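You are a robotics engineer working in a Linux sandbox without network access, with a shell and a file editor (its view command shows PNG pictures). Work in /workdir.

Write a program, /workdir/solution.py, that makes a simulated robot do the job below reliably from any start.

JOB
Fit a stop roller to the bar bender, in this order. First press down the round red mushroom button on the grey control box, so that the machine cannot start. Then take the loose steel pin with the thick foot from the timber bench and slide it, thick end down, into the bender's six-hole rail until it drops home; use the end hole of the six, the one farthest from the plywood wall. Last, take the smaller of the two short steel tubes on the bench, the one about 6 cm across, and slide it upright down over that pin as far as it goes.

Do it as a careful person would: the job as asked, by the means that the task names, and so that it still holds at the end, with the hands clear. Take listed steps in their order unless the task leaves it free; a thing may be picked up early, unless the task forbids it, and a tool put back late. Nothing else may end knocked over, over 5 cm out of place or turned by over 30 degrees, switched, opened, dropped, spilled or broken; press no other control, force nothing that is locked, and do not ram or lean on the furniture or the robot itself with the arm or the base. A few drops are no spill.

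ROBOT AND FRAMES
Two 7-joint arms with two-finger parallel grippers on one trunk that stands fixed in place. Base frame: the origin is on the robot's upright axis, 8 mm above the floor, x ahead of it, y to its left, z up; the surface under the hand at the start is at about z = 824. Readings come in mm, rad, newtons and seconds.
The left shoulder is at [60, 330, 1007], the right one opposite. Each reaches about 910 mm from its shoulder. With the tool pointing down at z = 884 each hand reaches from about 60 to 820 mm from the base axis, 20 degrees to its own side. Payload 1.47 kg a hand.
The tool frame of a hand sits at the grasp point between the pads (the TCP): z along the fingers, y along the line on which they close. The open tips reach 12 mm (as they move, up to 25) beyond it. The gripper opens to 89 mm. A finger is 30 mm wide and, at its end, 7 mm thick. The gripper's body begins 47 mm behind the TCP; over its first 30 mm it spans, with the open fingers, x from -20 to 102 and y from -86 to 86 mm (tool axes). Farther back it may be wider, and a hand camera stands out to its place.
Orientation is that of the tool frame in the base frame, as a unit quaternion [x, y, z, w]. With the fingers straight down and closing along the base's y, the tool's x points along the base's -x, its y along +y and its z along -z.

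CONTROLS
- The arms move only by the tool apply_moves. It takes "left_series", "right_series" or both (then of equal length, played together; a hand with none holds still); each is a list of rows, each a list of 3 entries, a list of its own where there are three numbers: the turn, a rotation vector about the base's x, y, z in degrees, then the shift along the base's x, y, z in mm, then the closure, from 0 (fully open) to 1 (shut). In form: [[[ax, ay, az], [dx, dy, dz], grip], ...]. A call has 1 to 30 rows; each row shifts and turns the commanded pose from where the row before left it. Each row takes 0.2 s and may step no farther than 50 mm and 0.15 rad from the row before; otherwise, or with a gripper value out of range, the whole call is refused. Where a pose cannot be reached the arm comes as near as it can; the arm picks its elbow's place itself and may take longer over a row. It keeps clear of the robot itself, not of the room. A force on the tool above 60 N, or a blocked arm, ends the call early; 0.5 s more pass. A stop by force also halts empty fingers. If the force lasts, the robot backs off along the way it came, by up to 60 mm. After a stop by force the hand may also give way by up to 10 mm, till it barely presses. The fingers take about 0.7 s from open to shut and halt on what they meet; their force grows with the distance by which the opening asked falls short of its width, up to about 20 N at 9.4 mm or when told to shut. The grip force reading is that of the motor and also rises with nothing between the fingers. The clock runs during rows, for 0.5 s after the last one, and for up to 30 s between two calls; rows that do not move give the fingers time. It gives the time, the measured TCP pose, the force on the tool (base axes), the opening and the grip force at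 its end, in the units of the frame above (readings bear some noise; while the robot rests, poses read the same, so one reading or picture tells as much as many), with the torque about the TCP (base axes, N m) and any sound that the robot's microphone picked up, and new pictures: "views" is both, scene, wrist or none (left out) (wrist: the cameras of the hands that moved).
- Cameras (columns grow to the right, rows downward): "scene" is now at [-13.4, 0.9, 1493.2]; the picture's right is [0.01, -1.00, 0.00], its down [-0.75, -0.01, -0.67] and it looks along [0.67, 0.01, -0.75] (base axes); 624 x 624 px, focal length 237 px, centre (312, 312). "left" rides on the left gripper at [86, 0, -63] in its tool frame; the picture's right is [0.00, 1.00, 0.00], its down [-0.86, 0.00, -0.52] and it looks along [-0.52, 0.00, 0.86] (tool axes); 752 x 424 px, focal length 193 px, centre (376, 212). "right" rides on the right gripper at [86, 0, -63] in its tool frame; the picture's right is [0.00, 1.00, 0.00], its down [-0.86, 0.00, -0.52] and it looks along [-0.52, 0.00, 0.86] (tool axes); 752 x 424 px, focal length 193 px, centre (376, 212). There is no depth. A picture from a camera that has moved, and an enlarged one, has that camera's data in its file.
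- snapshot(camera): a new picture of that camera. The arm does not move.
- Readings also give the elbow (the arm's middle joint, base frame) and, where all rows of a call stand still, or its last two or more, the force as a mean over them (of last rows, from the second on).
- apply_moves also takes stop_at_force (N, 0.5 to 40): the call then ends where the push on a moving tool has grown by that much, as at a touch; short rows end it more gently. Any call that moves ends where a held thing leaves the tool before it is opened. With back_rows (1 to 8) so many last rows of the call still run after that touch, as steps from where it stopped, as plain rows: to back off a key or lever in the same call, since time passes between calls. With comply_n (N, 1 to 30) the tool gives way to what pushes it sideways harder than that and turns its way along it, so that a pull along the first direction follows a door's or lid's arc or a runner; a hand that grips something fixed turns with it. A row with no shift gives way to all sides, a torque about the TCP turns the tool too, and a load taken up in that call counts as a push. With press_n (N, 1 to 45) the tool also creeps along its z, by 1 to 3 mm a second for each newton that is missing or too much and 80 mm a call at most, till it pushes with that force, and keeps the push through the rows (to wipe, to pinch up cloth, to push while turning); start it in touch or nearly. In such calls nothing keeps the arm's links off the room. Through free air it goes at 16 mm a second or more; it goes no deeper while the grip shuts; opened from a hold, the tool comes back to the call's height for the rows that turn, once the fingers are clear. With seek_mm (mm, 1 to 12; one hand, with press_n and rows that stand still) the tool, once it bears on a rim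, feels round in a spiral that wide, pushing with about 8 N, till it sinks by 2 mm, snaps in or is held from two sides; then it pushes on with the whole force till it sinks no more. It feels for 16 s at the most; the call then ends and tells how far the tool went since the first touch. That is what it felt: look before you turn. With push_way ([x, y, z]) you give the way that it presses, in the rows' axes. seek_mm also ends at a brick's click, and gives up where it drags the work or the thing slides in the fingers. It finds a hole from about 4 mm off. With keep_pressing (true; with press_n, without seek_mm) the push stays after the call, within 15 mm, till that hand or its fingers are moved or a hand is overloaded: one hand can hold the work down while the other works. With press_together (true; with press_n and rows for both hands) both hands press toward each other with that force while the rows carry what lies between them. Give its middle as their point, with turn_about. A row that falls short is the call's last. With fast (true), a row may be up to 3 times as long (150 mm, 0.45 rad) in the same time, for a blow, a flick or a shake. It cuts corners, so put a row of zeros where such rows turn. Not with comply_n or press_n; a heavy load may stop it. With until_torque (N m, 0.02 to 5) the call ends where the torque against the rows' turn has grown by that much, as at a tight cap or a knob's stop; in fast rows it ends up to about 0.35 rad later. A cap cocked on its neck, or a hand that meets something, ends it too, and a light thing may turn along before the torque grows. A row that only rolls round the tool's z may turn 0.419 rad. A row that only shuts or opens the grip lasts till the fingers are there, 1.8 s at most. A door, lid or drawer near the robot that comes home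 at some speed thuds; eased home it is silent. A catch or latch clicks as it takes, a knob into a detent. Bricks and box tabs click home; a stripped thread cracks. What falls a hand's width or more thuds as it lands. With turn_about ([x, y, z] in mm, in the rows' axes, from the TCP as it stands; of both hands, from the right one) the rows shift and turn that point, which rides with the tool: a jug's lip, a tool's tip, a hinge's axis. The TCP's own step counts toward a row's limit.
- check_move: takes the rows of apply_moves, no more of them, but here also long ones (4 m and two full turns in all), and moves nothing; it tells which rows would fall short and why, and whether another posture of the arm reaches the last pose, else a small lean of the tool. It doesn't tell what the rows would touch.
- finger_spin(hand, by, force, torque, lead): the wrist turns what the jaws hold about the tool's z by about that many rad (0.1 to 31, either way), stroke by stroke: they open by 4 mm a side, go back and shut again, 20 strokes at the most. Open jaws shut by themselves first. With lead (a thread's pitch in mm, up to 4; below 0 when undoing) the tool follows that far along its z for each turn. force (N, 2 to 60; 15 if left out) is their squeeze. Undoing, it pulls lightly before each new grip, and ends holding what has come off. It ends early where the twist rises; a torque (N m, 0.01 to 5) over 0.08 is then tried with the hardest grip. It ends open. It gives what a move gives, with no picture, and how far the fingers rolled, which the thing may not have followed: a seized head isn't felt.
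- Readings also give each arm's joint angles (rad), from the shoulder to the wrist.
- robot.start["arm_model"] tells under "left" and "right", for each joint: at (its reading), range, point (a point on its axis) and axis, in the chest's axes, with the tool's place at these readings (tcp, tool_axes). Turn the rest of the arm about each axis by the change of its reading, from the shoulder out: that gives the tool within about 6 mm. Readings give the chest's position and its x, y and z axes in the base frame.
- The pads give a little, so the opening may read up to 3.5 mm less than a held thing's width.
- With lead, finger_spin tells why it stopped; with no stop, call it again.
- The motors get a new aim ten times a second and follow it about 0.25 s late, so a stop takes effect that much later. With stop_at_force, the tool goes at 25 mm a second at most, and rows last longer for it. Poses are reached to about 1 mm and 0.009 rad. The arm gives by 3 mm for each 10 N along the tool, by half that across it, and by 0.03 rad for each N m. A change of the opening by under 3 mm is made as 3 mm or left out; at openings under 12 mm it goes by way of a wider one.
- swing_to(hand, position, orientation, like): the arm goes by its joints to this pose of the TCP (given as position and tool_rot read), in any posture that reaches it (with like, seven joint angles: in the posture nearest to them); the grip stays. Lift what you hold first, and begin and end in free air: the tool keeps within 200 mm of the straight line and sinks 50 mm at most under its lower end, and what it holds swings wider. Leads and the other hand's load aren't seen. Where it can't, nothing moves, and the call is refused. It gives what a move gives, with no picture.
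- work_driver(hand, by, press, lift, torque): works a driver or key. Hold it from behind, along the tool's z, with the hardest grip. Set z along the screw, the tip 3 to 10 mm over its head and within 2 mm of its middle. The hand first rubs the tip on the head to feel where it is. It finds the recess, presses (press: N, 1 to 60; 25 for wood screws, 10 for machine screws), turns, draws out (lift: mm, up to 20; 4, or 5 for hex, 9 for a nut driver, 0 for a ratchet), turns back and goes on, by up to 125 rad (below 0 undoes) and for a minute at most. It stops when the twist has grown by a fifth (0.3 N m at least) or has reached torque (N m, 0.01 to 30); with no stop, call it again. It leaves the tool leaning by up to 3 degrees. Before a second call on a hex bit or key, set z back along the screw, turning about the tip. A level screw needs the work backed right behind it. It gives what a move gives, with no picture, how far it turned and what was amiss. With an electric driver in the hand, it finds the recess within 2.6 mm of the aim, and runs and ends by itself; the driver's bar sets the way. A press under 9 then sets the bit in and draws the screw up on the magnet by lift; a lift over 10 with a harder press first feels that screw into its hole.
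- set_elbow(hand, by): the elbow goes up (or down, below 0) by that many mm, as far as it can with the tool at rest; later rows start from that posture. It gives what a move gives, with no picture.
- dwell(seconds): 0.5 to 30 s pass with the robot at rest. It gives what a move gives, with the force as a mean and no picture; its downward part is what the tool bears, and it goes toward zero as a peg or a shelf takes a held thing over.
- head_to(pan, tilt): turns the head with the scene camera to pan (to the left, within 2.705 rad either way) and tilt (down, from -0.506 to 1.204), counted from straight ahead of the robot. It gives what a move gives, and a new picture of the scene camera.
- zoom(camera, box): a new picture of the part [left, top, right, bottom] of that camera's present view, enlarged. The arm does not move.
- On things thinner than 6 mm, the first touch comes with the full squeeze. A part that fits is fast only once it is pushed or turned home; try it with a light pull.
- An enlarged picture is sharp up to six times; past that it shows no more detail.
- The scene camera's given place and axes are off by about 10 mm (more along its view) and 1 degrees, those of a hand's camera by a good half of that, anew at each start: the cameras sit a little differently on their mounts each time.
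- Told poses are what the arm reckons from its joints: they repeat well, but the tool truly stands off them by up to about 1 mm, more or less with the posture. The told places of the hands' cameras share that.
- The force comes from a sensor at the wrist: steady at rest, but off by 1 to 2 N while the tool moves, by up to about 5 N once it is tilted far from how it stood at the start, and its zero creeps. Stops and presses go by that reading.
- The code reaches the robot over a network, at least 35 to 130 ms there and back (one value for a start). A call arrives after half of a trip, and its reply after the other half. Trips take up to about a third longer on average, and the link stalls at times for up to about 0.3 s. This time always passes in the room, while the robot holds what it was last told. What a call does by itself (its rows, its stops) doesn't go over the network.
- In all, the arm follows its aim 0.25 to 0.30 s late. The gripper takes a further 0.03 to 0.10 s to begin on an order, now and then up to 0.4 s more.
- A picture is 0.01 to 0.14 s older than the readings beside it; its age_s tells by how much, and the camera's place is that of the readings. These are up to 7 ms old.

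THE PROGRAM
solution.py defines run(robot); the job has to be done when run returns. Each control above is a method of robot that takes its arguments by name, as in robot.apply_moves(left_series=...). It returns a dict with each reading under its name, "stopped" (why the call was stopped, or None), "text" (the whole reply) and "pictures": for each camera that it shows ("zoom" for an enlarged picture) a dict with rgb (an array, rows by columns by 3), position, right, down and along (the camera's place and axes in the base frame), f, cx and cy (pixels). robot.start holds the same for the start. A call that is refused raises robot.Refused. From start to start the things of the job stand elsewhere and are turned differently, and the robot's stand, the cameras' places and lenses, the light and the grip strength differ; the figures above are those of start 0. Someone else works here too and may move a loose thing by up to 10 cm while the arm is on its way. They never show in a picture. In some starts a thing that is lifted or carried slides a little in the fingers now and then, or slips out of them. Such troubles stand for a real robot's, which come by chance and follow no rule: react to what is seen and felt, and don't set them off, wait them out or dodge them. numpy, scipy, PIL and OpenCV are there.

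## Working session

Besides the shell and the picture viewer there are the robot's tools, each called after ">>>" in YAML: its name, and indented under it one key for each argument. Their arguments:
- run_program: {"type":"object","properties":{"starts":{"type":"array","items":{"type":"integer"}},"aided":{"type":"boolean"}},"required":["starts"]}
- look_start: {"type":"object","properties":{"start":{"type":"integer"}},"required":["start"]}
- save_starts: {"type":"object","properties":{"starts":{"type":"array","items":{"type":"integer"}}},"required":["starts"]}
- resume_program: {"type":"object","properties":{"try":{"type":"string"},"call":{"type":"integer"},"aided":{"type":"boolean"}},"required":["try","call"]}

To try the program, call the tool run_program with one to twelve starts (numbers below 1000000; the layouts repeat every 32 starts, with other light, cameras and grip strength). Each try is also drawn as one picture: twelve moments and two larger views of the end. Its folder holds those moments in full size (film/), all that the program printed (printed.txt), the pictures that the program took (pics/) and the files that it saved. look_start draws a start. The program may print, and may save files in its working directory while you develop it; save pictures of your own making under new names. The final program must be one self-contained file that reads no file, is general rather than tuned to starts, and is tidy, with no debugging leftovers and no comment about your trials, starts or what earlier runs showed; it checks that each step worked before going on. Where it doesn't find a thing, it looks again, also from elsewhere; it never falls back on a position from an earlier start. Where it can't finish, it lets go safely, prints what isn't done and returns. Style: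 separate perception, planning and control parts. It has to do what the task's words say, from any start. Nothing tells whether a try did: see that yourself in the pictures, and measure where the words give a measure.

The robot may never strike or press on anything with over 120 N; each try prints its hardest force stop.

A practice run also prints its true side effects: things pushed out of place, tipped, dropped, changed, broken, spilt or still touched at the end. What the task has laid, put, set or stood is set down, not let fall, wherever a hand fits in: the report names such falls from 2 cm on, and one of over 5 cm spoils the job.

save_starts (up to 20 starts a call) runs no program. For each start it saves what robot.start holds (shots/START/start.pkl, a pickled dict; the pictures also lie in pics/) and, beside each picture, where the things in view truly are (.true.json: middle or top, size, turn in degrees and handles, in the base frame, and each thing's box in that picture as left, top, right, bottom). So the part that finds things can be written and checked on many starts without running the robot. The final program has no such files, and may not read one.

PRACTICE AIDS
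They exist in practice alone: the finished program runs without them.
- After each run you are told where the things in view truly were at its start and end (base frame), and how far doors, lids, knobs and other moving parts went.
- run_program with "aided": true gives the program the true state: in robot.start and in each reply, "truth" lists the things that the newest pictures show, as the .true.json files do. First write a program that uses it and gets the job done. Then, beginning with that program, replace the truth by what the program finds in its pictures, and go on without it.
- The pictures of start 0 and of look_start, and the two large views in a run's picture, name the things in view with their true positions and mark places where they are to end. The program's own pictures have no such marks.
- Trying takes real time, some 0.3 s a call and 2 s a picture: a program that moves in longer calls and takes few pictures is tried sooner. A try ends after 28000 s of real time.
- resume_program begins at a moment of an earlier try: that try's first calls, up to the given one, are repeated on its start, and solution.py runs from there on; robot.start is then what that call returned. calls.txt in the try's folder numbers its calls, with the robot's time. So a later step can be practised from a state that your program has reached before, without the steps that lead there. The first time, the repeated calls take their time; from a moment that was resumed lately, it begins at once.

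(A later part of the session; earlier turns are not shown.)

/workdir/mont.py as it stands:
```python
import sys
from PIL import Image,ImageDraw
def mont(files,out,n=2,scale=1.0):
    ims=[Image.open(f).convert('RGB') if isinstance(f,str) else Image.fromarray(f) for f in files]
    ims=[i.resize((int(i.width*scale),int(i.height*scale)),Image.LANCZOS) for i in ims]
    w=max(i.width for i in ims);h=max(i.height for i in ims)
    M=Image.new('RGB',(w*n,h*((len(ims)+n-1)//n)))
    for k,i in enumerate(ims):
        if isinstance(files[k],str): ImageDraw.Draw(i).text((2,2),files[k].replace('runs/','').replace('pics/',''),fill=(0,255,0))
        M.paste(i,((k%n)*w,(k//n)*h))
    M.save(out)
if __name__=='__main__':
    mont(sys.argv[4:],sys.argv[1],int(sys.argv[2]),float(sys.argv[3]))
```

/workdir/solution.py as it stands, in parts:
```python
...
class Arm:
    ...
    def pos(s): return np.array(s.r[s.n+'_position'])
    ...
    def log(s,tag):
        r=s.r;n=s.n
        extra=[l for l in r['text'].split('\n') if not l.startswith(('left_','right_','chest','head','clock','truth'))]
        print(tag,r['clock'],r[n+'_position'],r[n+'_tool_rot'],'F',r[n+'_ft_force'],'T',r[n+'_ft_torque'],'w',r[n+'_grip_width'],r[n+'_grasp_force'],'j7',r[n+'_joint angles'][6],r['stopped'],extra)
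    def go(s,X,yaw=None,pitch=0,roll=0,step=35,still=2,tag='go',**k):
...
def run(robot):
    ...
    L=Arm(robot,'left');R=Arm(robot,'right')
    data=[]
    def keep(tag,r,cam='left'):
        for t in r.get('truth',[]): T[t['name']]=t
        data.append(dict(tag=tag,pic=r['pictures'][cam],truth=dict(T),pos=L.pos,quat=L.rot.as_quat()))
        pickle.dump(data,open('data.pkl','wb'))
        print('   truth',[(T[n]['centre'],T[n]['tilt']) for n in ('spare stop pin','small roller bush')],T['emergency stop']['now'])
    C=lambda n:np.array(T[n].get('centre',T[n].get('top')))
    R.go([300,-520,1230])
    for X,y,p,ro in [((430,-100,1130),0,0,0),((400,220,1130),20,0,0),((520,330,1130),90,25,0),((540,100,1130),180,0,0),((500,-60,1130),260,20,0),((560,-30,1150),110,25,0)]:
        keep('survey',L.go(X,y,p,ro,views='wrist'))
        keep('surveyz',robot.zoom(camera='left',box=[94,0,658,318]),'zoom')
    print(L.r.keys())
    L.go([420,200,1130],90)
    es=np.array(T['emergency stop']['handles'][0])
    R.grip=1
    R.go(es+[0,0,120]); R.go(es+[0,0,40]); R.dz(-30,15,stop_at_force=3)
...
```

View /workdir/runs/004_start0/film.png

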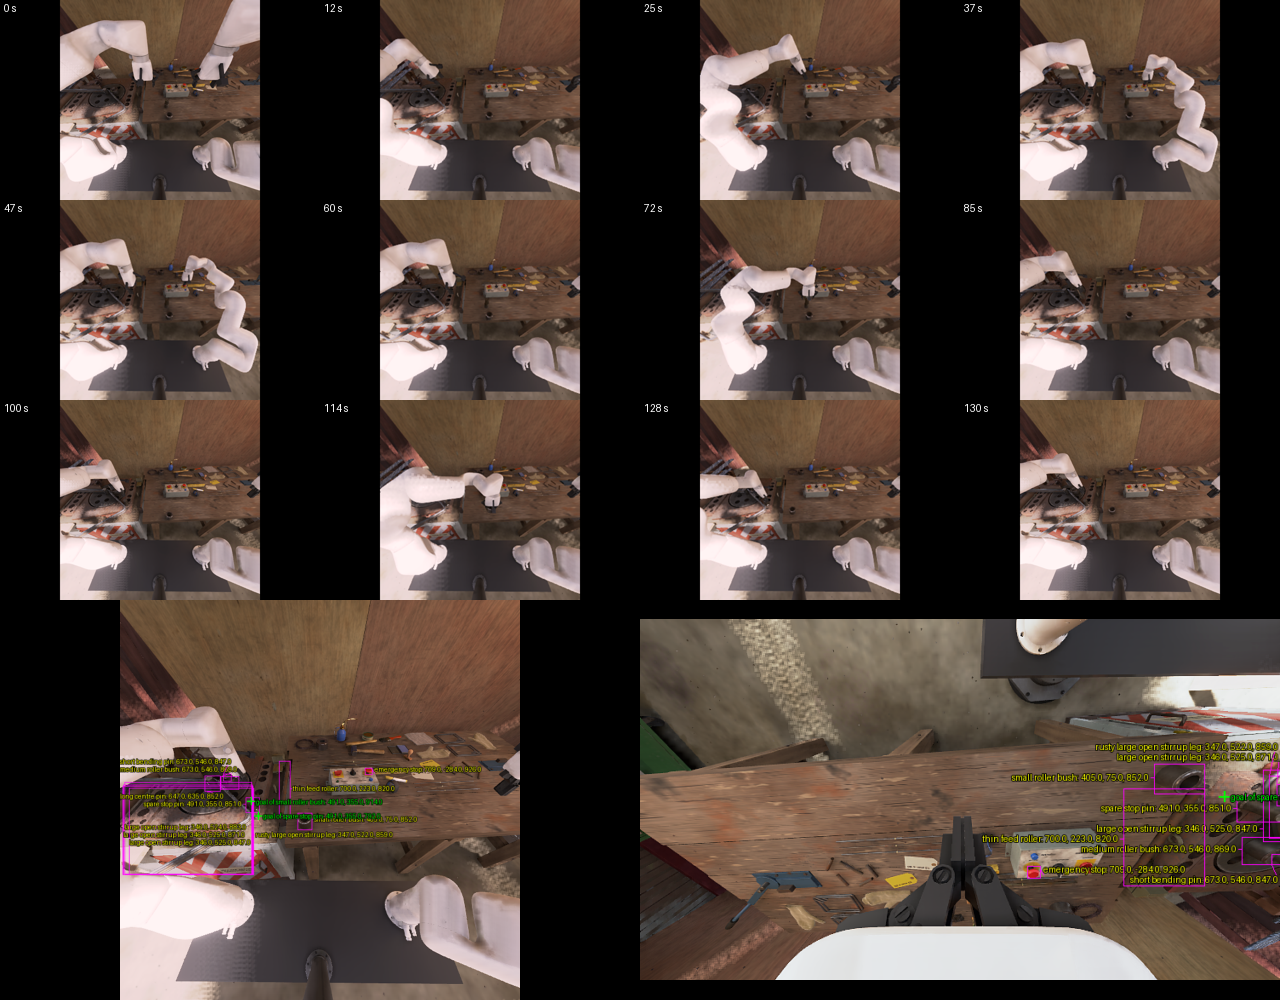

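```bash
cd /workdir; grep -o "out of reach.*" runs/004_start0/printed.txt | cut -c1-500; grep dict_keys runs/004_start0/printed.txt; python3 -c "
import pickle
from mont import mont
D=pickle.load(open('runs/004_start0/data.pkl','rb'))
print([d['tag'] for d in D])
mont([d['pic']['rgb'] for d in D if d['tag'] in('survey','hole')],'pics/a.png',2,0.9)
mont([d['pic']['rgb'] for d in D if d['tag'] not in('survey','hole','surveyz')][:12],'pics/b.png',3,0.7)
"
```

```text
out of reach, approached as far as the arm can: row 12 (row 12: the arm is stretched; short by 6.0 mm and 0.052 rad)', "left joints allow a turn about the tool's z of: [5.061, -1.222]"]
out of reach, approached as far as the arm can: row 4 (row 4: joint 1 at its end (1 is at the shoulder); short by 23.0 mm and 0.0 rad)', "right joints allow a turn about the tool's z of: [5.934, -0.175]"]
dict_keys(['stopped', 'text', 'clock', 'left_position', 'left_tool_rot', 'left_ft_force', 'left_mean force', 'left_ft_torque', 'left_grip_width', 'left_grasp_force', 'left_joint angles', 'left_elbow', 'right_position', 'right_tool_rot', 'right_ft_force', 'right_mean force', 'right_ft_torque', 'right_grip_width', 'right_grasp_force', 'right_joint angles', 'right_elbow', "left joints allow a turn about the tool's z of", 'chest position', 'chest axes', 'head pan, tilt', 'truth', 'pictures'])
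['survey', 'surveyz', 'survey', 'surveyz', 'survey', 'surveyz', 'survey', 'surveyz', 'survey', 'surveyz', 'survey', 'surveyz', 'hole', 'hole', 'spare stop pin', 'spare stop pin', 'spare stop pin at', 'spare stop pin held', 'spare stop pin carried', 'spare stop pin over', 'spare stop pin in', 'spare stop pin done', 'small roller bush', 'small roller bush', 'small roller bush at', 'small roller bush held', 'small roller bush carried', 'small roller bush over', 'small roller bush in', 'small roller bush done']
```

View /workdir/pics/a.png

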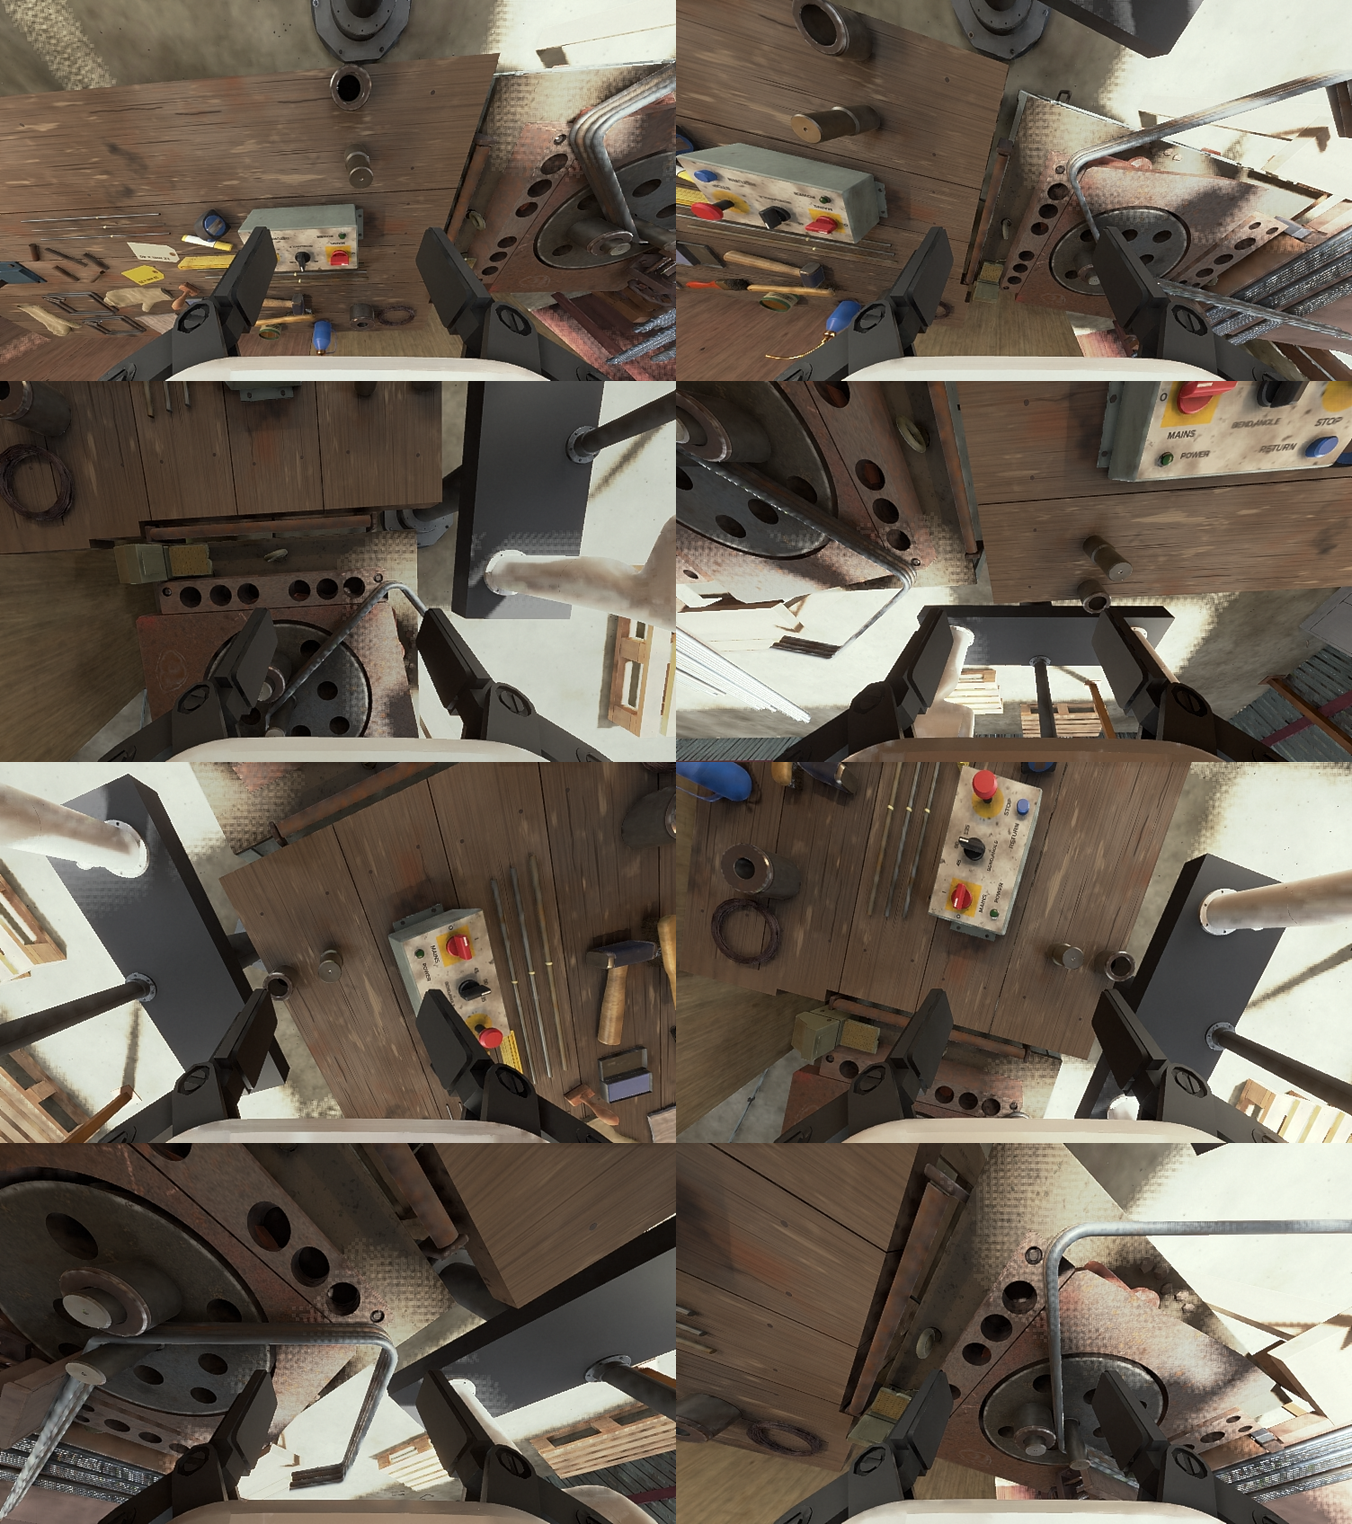

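View /workdir/pics/b.png

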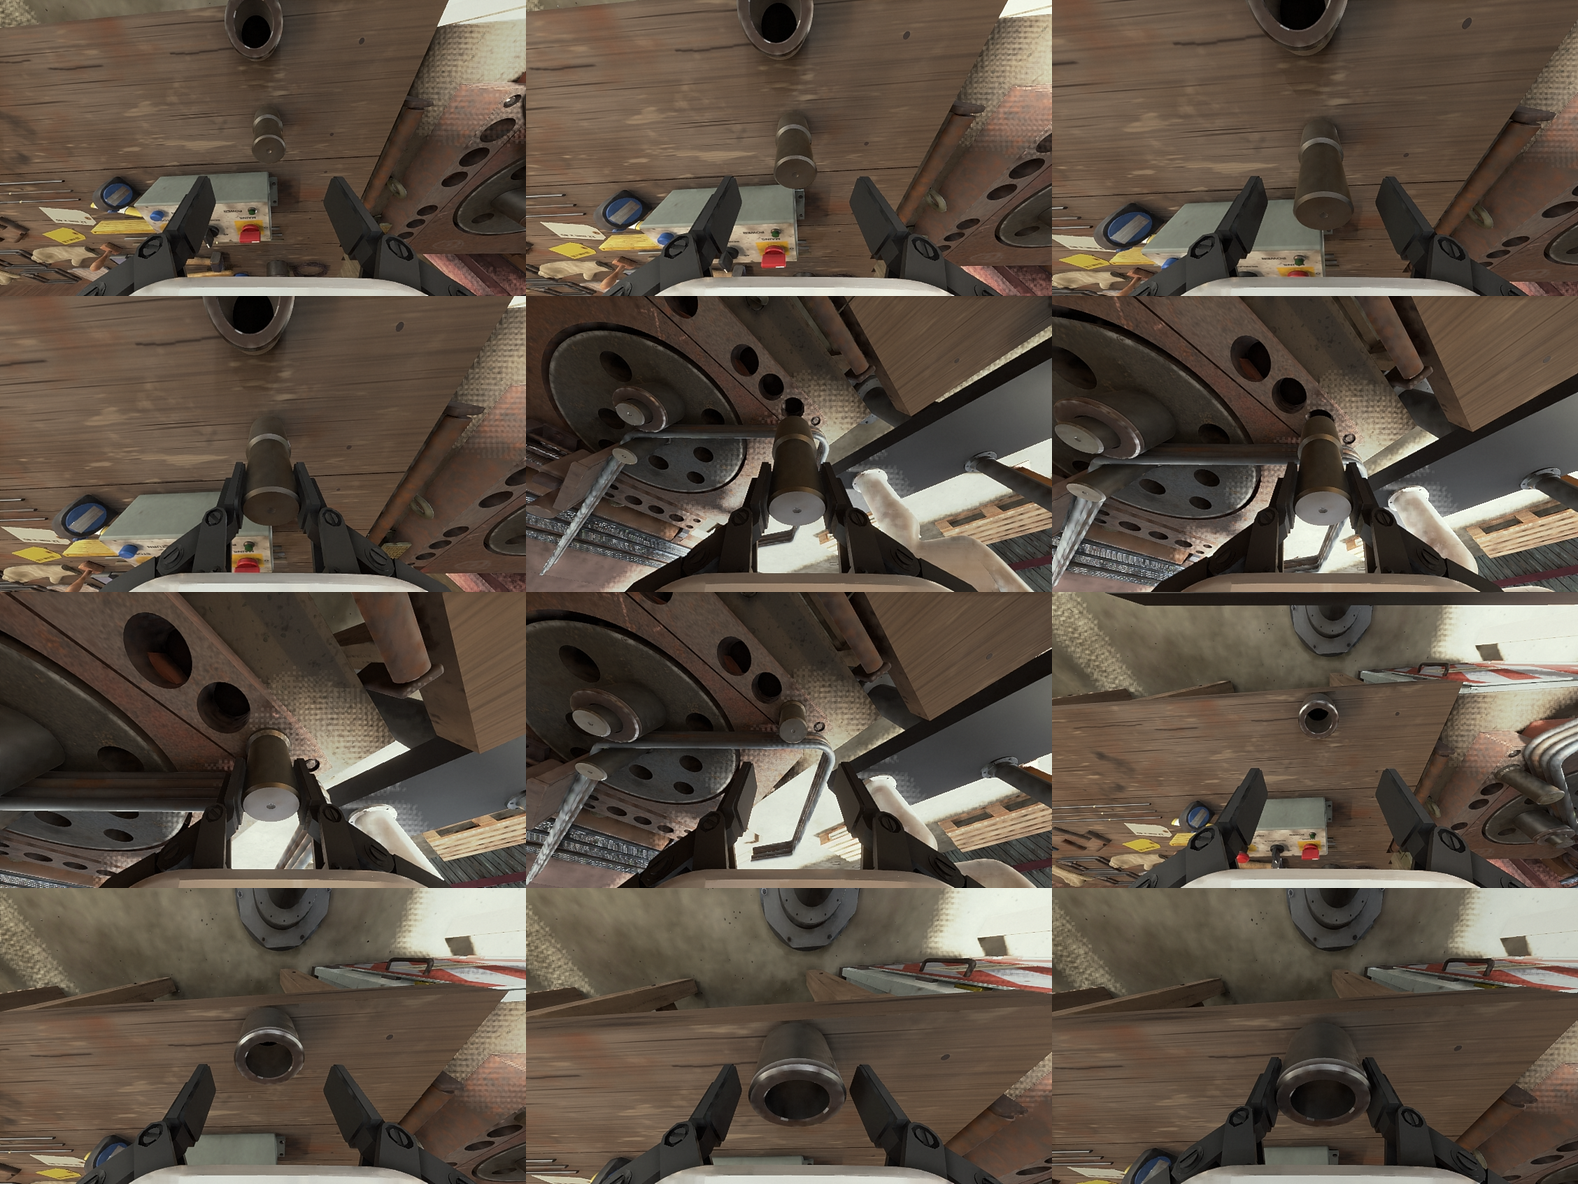

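```bash
cd /workdir; cat > vis.py <<'E'
import itertools
import cv2
import numpy as np
from scipy.optimize import least_squares
from scipy.spatial.transform import Rotation as Rot

class View:
    def __init__(self, picture):
        self.rgb = np.ascontiguousarray(picture["rgb"], np.uint8)
        self.f, self.centre = picture["f"], np.array([picture["cx"], picture["cy"]]) - 0.5
        self.told_position = np.array(picture["position"], float)
        self.told_axes = Rot.from_matrix(np.column_stack([picture[k] for k in ("right", "down", "along")])).as_matrix()
        self.mount(np.zeros(6))
        rows, cols = np.indices(self.rgb.shape[:2])
        across, down = np.abs(cols - self.centre[0]) / self.f, (rows - self.centre[1]) / self.f
        self.free = ~((down > 0.70) | ((down > 0.14) & (across > 0.30) & (across < 0.55 + 1.0 * (down - 0.14))))
        self.light = np.log(self.rgb.astype(np.float32).mean(2) + 12)
    def mount(self, error):
        self.position = self.told_position + self.told_axes @ error[:3]
        self.axes = self.told_axes @ Rot.from_rotvec(error[3:6]).as_matrix()
    def project(self, points):
        local = (points - self.position) @ self.axes
        return self.centre + self.f * local[..., :2] / np.maximum(local[..., 2:], 1e-3)
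    def rays(self, pixels):
        local = np.concatenate([(pixels - self.centre) / self.f, np.ones(pixels.shape[:-1] + (1,))], -1)
        return local / np.linalg.norm(local, axis=-1, keepdims=True)
    def sample(self, image, points):
        pixels = self.project(points).astype(np.float32)
        return cv2.remap(image, pixels, None, cv2.INTER_LINEAR)

def grid(x0,x1,y0,y1,z,step):
    x,y=np.meshgrid(np.arange(x0,x1,step),np.arange(y0,y1,step),indexing='ij')
    return np.stack([x,y,np.full_like(x,z,float)],-1).astype(float)

def features(v,z):
    step=1.5
    g=grid(250,1100,-500,700,z,step)
    im=v.sample(v.light,g)
    d=g-v.position
    m=(v.sample(v.free.astype(np.float32),g)>0.99)&(np.hypot(d[...,0],d[...,1])<1.7*-d[...,2])
    w=m.astype(np.float32)
    mean=cv2.GaussianBlur(im*w,(0,0),12)/(cv2.GaussianBlur(w,(0,0),12)+1e-6)
    hp=(im-mean)*w
    sd=np.sqrt(cv2.GaussianBlur(hp*hp,(0,0),12)+0.04**2)
    im8=np.clip(128+45*hp/sd,0,255).astype(np.uint8)
    sift=cv2.SIFT_create(3000,enable_precise_upscale=True)
    k=sift.detect(im8,cv2.erode(m.astype(np.uint8),np.ones((13,13))))
    k=list({(p.pt):cv2.KeyPoint(p.pt[0],p.pt[1],p.size,0,p.response,p.octave) for p in k if p.size<20}.values())
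    k,de=sift.compute(im8,k)
    pt=np.array([p.pt for p in k])
    P=np.column_stack([250+pt[:,1]*step,-500+pt[:,0]*step,np.full(len(pt),z)])
    de=np.sqrt(de/de.sum(1,keepdims=True))
    return P,v.rays(v.project(P)),de,im8

def calibrate(views,z=824,extra=False,verbose=False):
    F=[features(v,z) for v in views]
    I,J,A,B=[],[],[],[]
    for i,j in itertools.combinations(range(len(views)),2):
        Pi,ri,di,_=F[i];Pj,rj,dj,_=F[j]
        dist=np.sqrt(np.maximum(2-2*di@dj.T,0))
        dist[np.linalg.norm(Pi[:,None,:2]-Pj[None,:,:2],axis=2)>120]=9
        b=dist.argmin(1); two=np.partition(dist,1,axis=1)[:,:2]
        ok=(two[:,0]<0.8*two[:,1])&(two[:,0]<0.5)&(dist.argmin(0)[b]==np.arange(len(b)))
        I+=[i]*ok.sum();J+=[j]*ok.sum();A.append(ri[ok]);B.append(rj[b[ok]])
    I=np.array(I);J=np.array(J);A=np.vstack(A);B=np.vstack(B)
    C=np.array([v.told_position for v in views]);R=np.array([v.told_axes for v in views])
    def tri(e):
        M=Rot.from_rotvec(e[3:6]).as_matrix();c=C+R@e[:3]
        def fix(r):
            if not extra: return r
            q=r/r[:,2:]; q[:,:2]*=1+e[6]+e[7]*(q[:,:2]**2).sum(1,keepdims=True); return q/np.linalg.norm(q,axis=1,keepdims=True)
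        a=np.einsum('nij,nj->ni',(R@M)[I],fix(A));b=np.einsum('nij,nj->ni',(R@M)[J],fix(B))
        n=np.cross(a,b);nn=(n*n).sum(1)+1e-9;d=c[J]-c[I]
        s=(np.cross(d,b)*n).sum(1)/nn;t=(np.cross(d,a)*n).sum(1)/nn
        return (d*n).sum(1)/np.sqrt(nn),(c[I]+a*s[:,None]+c[J]+b*t[:,None])/2
    sc=np.array([6,6,6,.01,.01,.01]+([.02,.02] if extra else []))
    e=np.zeros(len(sc))
    for fs in (6,2,0.7):
        sol=least_squares(lambda e:np.r_[tri(e)[0],0.3*e/sc],e,loss='cauchy',f_scale=fs,x_scale=sc);e=sol.x
    gap,X=tri(e);good=np.abs(gap)<1.2
    if verbose:
        M=np.zeros((len(views),)*2,int);np.add.at(M,(I[good],J[good]),1);print(M)
    print('mount',np.round(e[:3],2),np.round(np.degrees(e[3:6]),2),np.round(e[6:],4),'n',len(gap),good.sum(),'med',np.round(np.median(np.abs(gap)),2),'sd',np.round(0.5*np.sqrt(np.diag(np.linalg.inv(sol.jac.T@sol.jac)))[:3],2))
    return e,X[good],F
E
cat > t1.py <<'E'
from vis import *
import pickle,time
from mont import mont
D=pickle.load(open('runs/004_start0/data.pkl','rb'))
for tags in (('survey',),('surveyz',),('survey','hole')):
    V=[View(d['pic']) for d in D if d['tag'] in tags]
    t=time.time()
    calibrate(V,extra=True)
    e,X,F=calibrate(V,verbose=True)
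    h,b=np.histogram(X[:,2],np.arange(760,930,2));print([(int(b[i]+1),int(h[i])) for i in range(len(h)) if h[i]>15],time.time()-t)
for v in V:v.mount(e)
ims=[v.sample(v.rgb,grid(250,1100,-400,600,z,1.5))[::-1,::-1].copy() for v,z in zip([V[2],V[5]],(841,909))]
ims+=[v.sample(v.rgb,grid(380,680,150,500,z,0.5))[::-1,::-1].copy() for v,z in zip([V[6],V[7]],(841,841))]
mont(ims,'pics/a.png',2)
E
python3 t1.py
```

```text
mount [-4.51  2.82  3.17] [ 0.46 -0.37 -0.22] [0.002  0.0009] n 2707 1662 med 0.86 sd [0.07 0.13 0.33]
[[  0 144  59  88  95 113]
 [  0   0  70  82  91 112]
 [  0   0   0  90 114 104]
 [  0   0   0   0 112 157]
 [  0   0   0   0   0 227]
 [  0   0   0   0   0   0]]
mount [-4.5   2.95  2.1 ] [ 0.47 -0.37 -0.22] [] n 2707 1658 med 0.86 sd [0.07 0.12 0.11]
[(815, 20), (817, 51), (819, 82), (821, 172), (823, 510), (825, 347), (827, 110), (829, 41), (843, 35), (907, 34), (909, 101), (911, 30)] 7.240033388137817
mount [-4.52  2.63  3.85] [ 0.45 -0.37 -0.2 ] [0.0016 0.0011] n 2525 1629 med 0.75 sd [0.08 0.13 0.35]
[[  0 137  66 105  88 122]
 [  0   0  79  88  91  83]
 [  0   0   0 102 122 109]
 [  0   0   0   0 113 157]
 [  0   0   0   0   0 168]
 [  0   0   0   0   0   0]]
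mount [-4.54  2.8   2.92] [ 0.47 -0.37 -0.2 ] [] n 2525 1630 med 0.75 sd [0.08 0.12 0.11]
[(817, 37), (819, 91), (821, 208), (823, 609), (825, 249), (827, 93), (829, 37), (841, 23), (843, 32), (907, 27), (909, 108), (911, 18)] 5.30226993560791
mount [-4.49  3.    3.14] [ 0.48 -0.37 -0.21] [0.0016 0.0006] n 3435 2071 med 0.88 sd [0.06 0.11 0.25]
[[  0 145  61  89  95 115  10  24]
 [  0   0  70  87  88 110  19  54]
 [  0   0   0  87 113 109  27  66]
 [  0   0   0   0 111 154  40  50]
 [  0   0   0   0   0 226  15  45]
 [  0   0   0   0   0   0   9  25]
 [  0   0   0   0   0   0   0  33]
 [  0   0   0   0   0   0   0   0]]
mount [-4.48  3.06  2.39] [ 0.48 -0.37 -0.21] [] n 3435 2077 med 0.88 sd [0.06 0.1  0.1 ]
[(815, 20), (817, 48), (819, 87), (821, 194), (823, 630), (825, 425), (827, 122), (829, 39), (831, 16), (839, 17), (841, 45), (843, 87), (845, 35), (847, 17), (907, 35), (909, 102), (911, 28)] 9.303050756454468
```

View /workdir/pics/a.png

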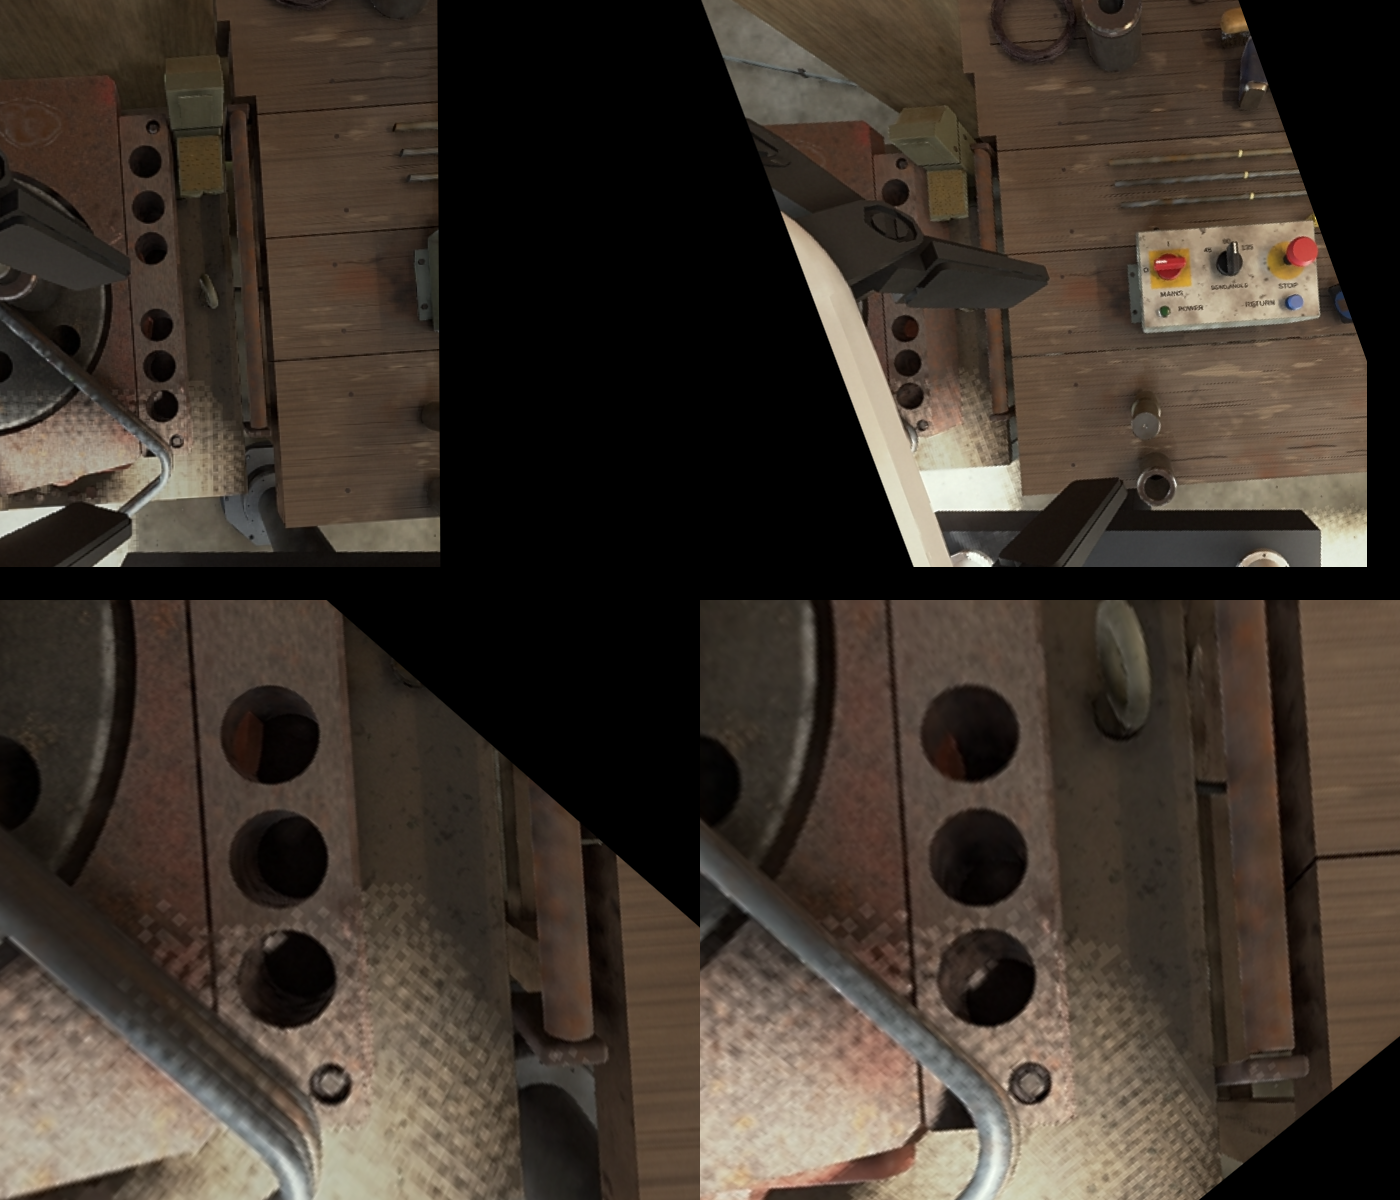

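```bash
cd /workdir; python3 - <<'E'
s=open('solution.py').read()
s=s[:s.index("    R.go([300,-520,1230])")]
s=s.replace("        print(tag,r['clock']","        if r['stopped'] or 'reach' in r['text']: print(tag,r['clock']").replace("        print('   truth'","        if 0: print('   truth'")
s+='''    R.go([300,-560,1200])
    for X,y,p,ro in [((420,-60,1130),0,0,0),((400,220,1130),30,10,0),((600,400,1110),90,28,0),((560,200,1130),180,15,0),((450,20,1130),240,10,0),((540,-80,1130),110,28,0)]:
        keep('survey',L.go(X,y,p,ro,views='wrist'))
    keep('surveyz',robot.zoom(camera='left',box=[0,0,752,424]),'zoom')
    hole=C('first pin rail hole'); hy=135+T['first pin rail hole']['yaw']
    def zoom(tag,X):
        p=L.r['pictures']['left']; d=np.array(X,float)-p['position']
        u,v=p['cx']+p['f']*d@p['right']/(d@p['along']), p['cy']+p['f']*d@p['down']/(d@p['along'])
        u=int(np.clip(u,150,602));v=int(np.clip(v,85,339))
        keep(tag,robot.zoom(camera='left',box=[u-150,v-85,u+150,v+85]),'zoom')
    for off in ([50,50,190],[0,0,160]):
        keep('hole',L.go(hole+off,hy,22,views='wrist')); zoom('holez',hole+[0,0,50])
    L.go(hole+[0,0,250],hy,22)
    for name,tag in (('spare stop pin','pin'),('small roller bush','bush')):
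        for k,off in enumerate(([-60,-10,70],[0,0,50])):
            c=C(name); top=T[name]['foot_top_z'][1]; c[2]=top
            X=c+off
            if k==0: X[2]=hole[2]+225
            keep(tag,L.go(X,135,25,views='wrist',stop_at_force=10) if k else L.go(X,135,25,views='wrist')); zoom(tag+'z',c)
        L.go([L.pos[0]-30,L.pos[1]+30,hole[2]+230],135,25)
'''
open('solution.py','w').write(s)
E
```

```text
(no output)
```

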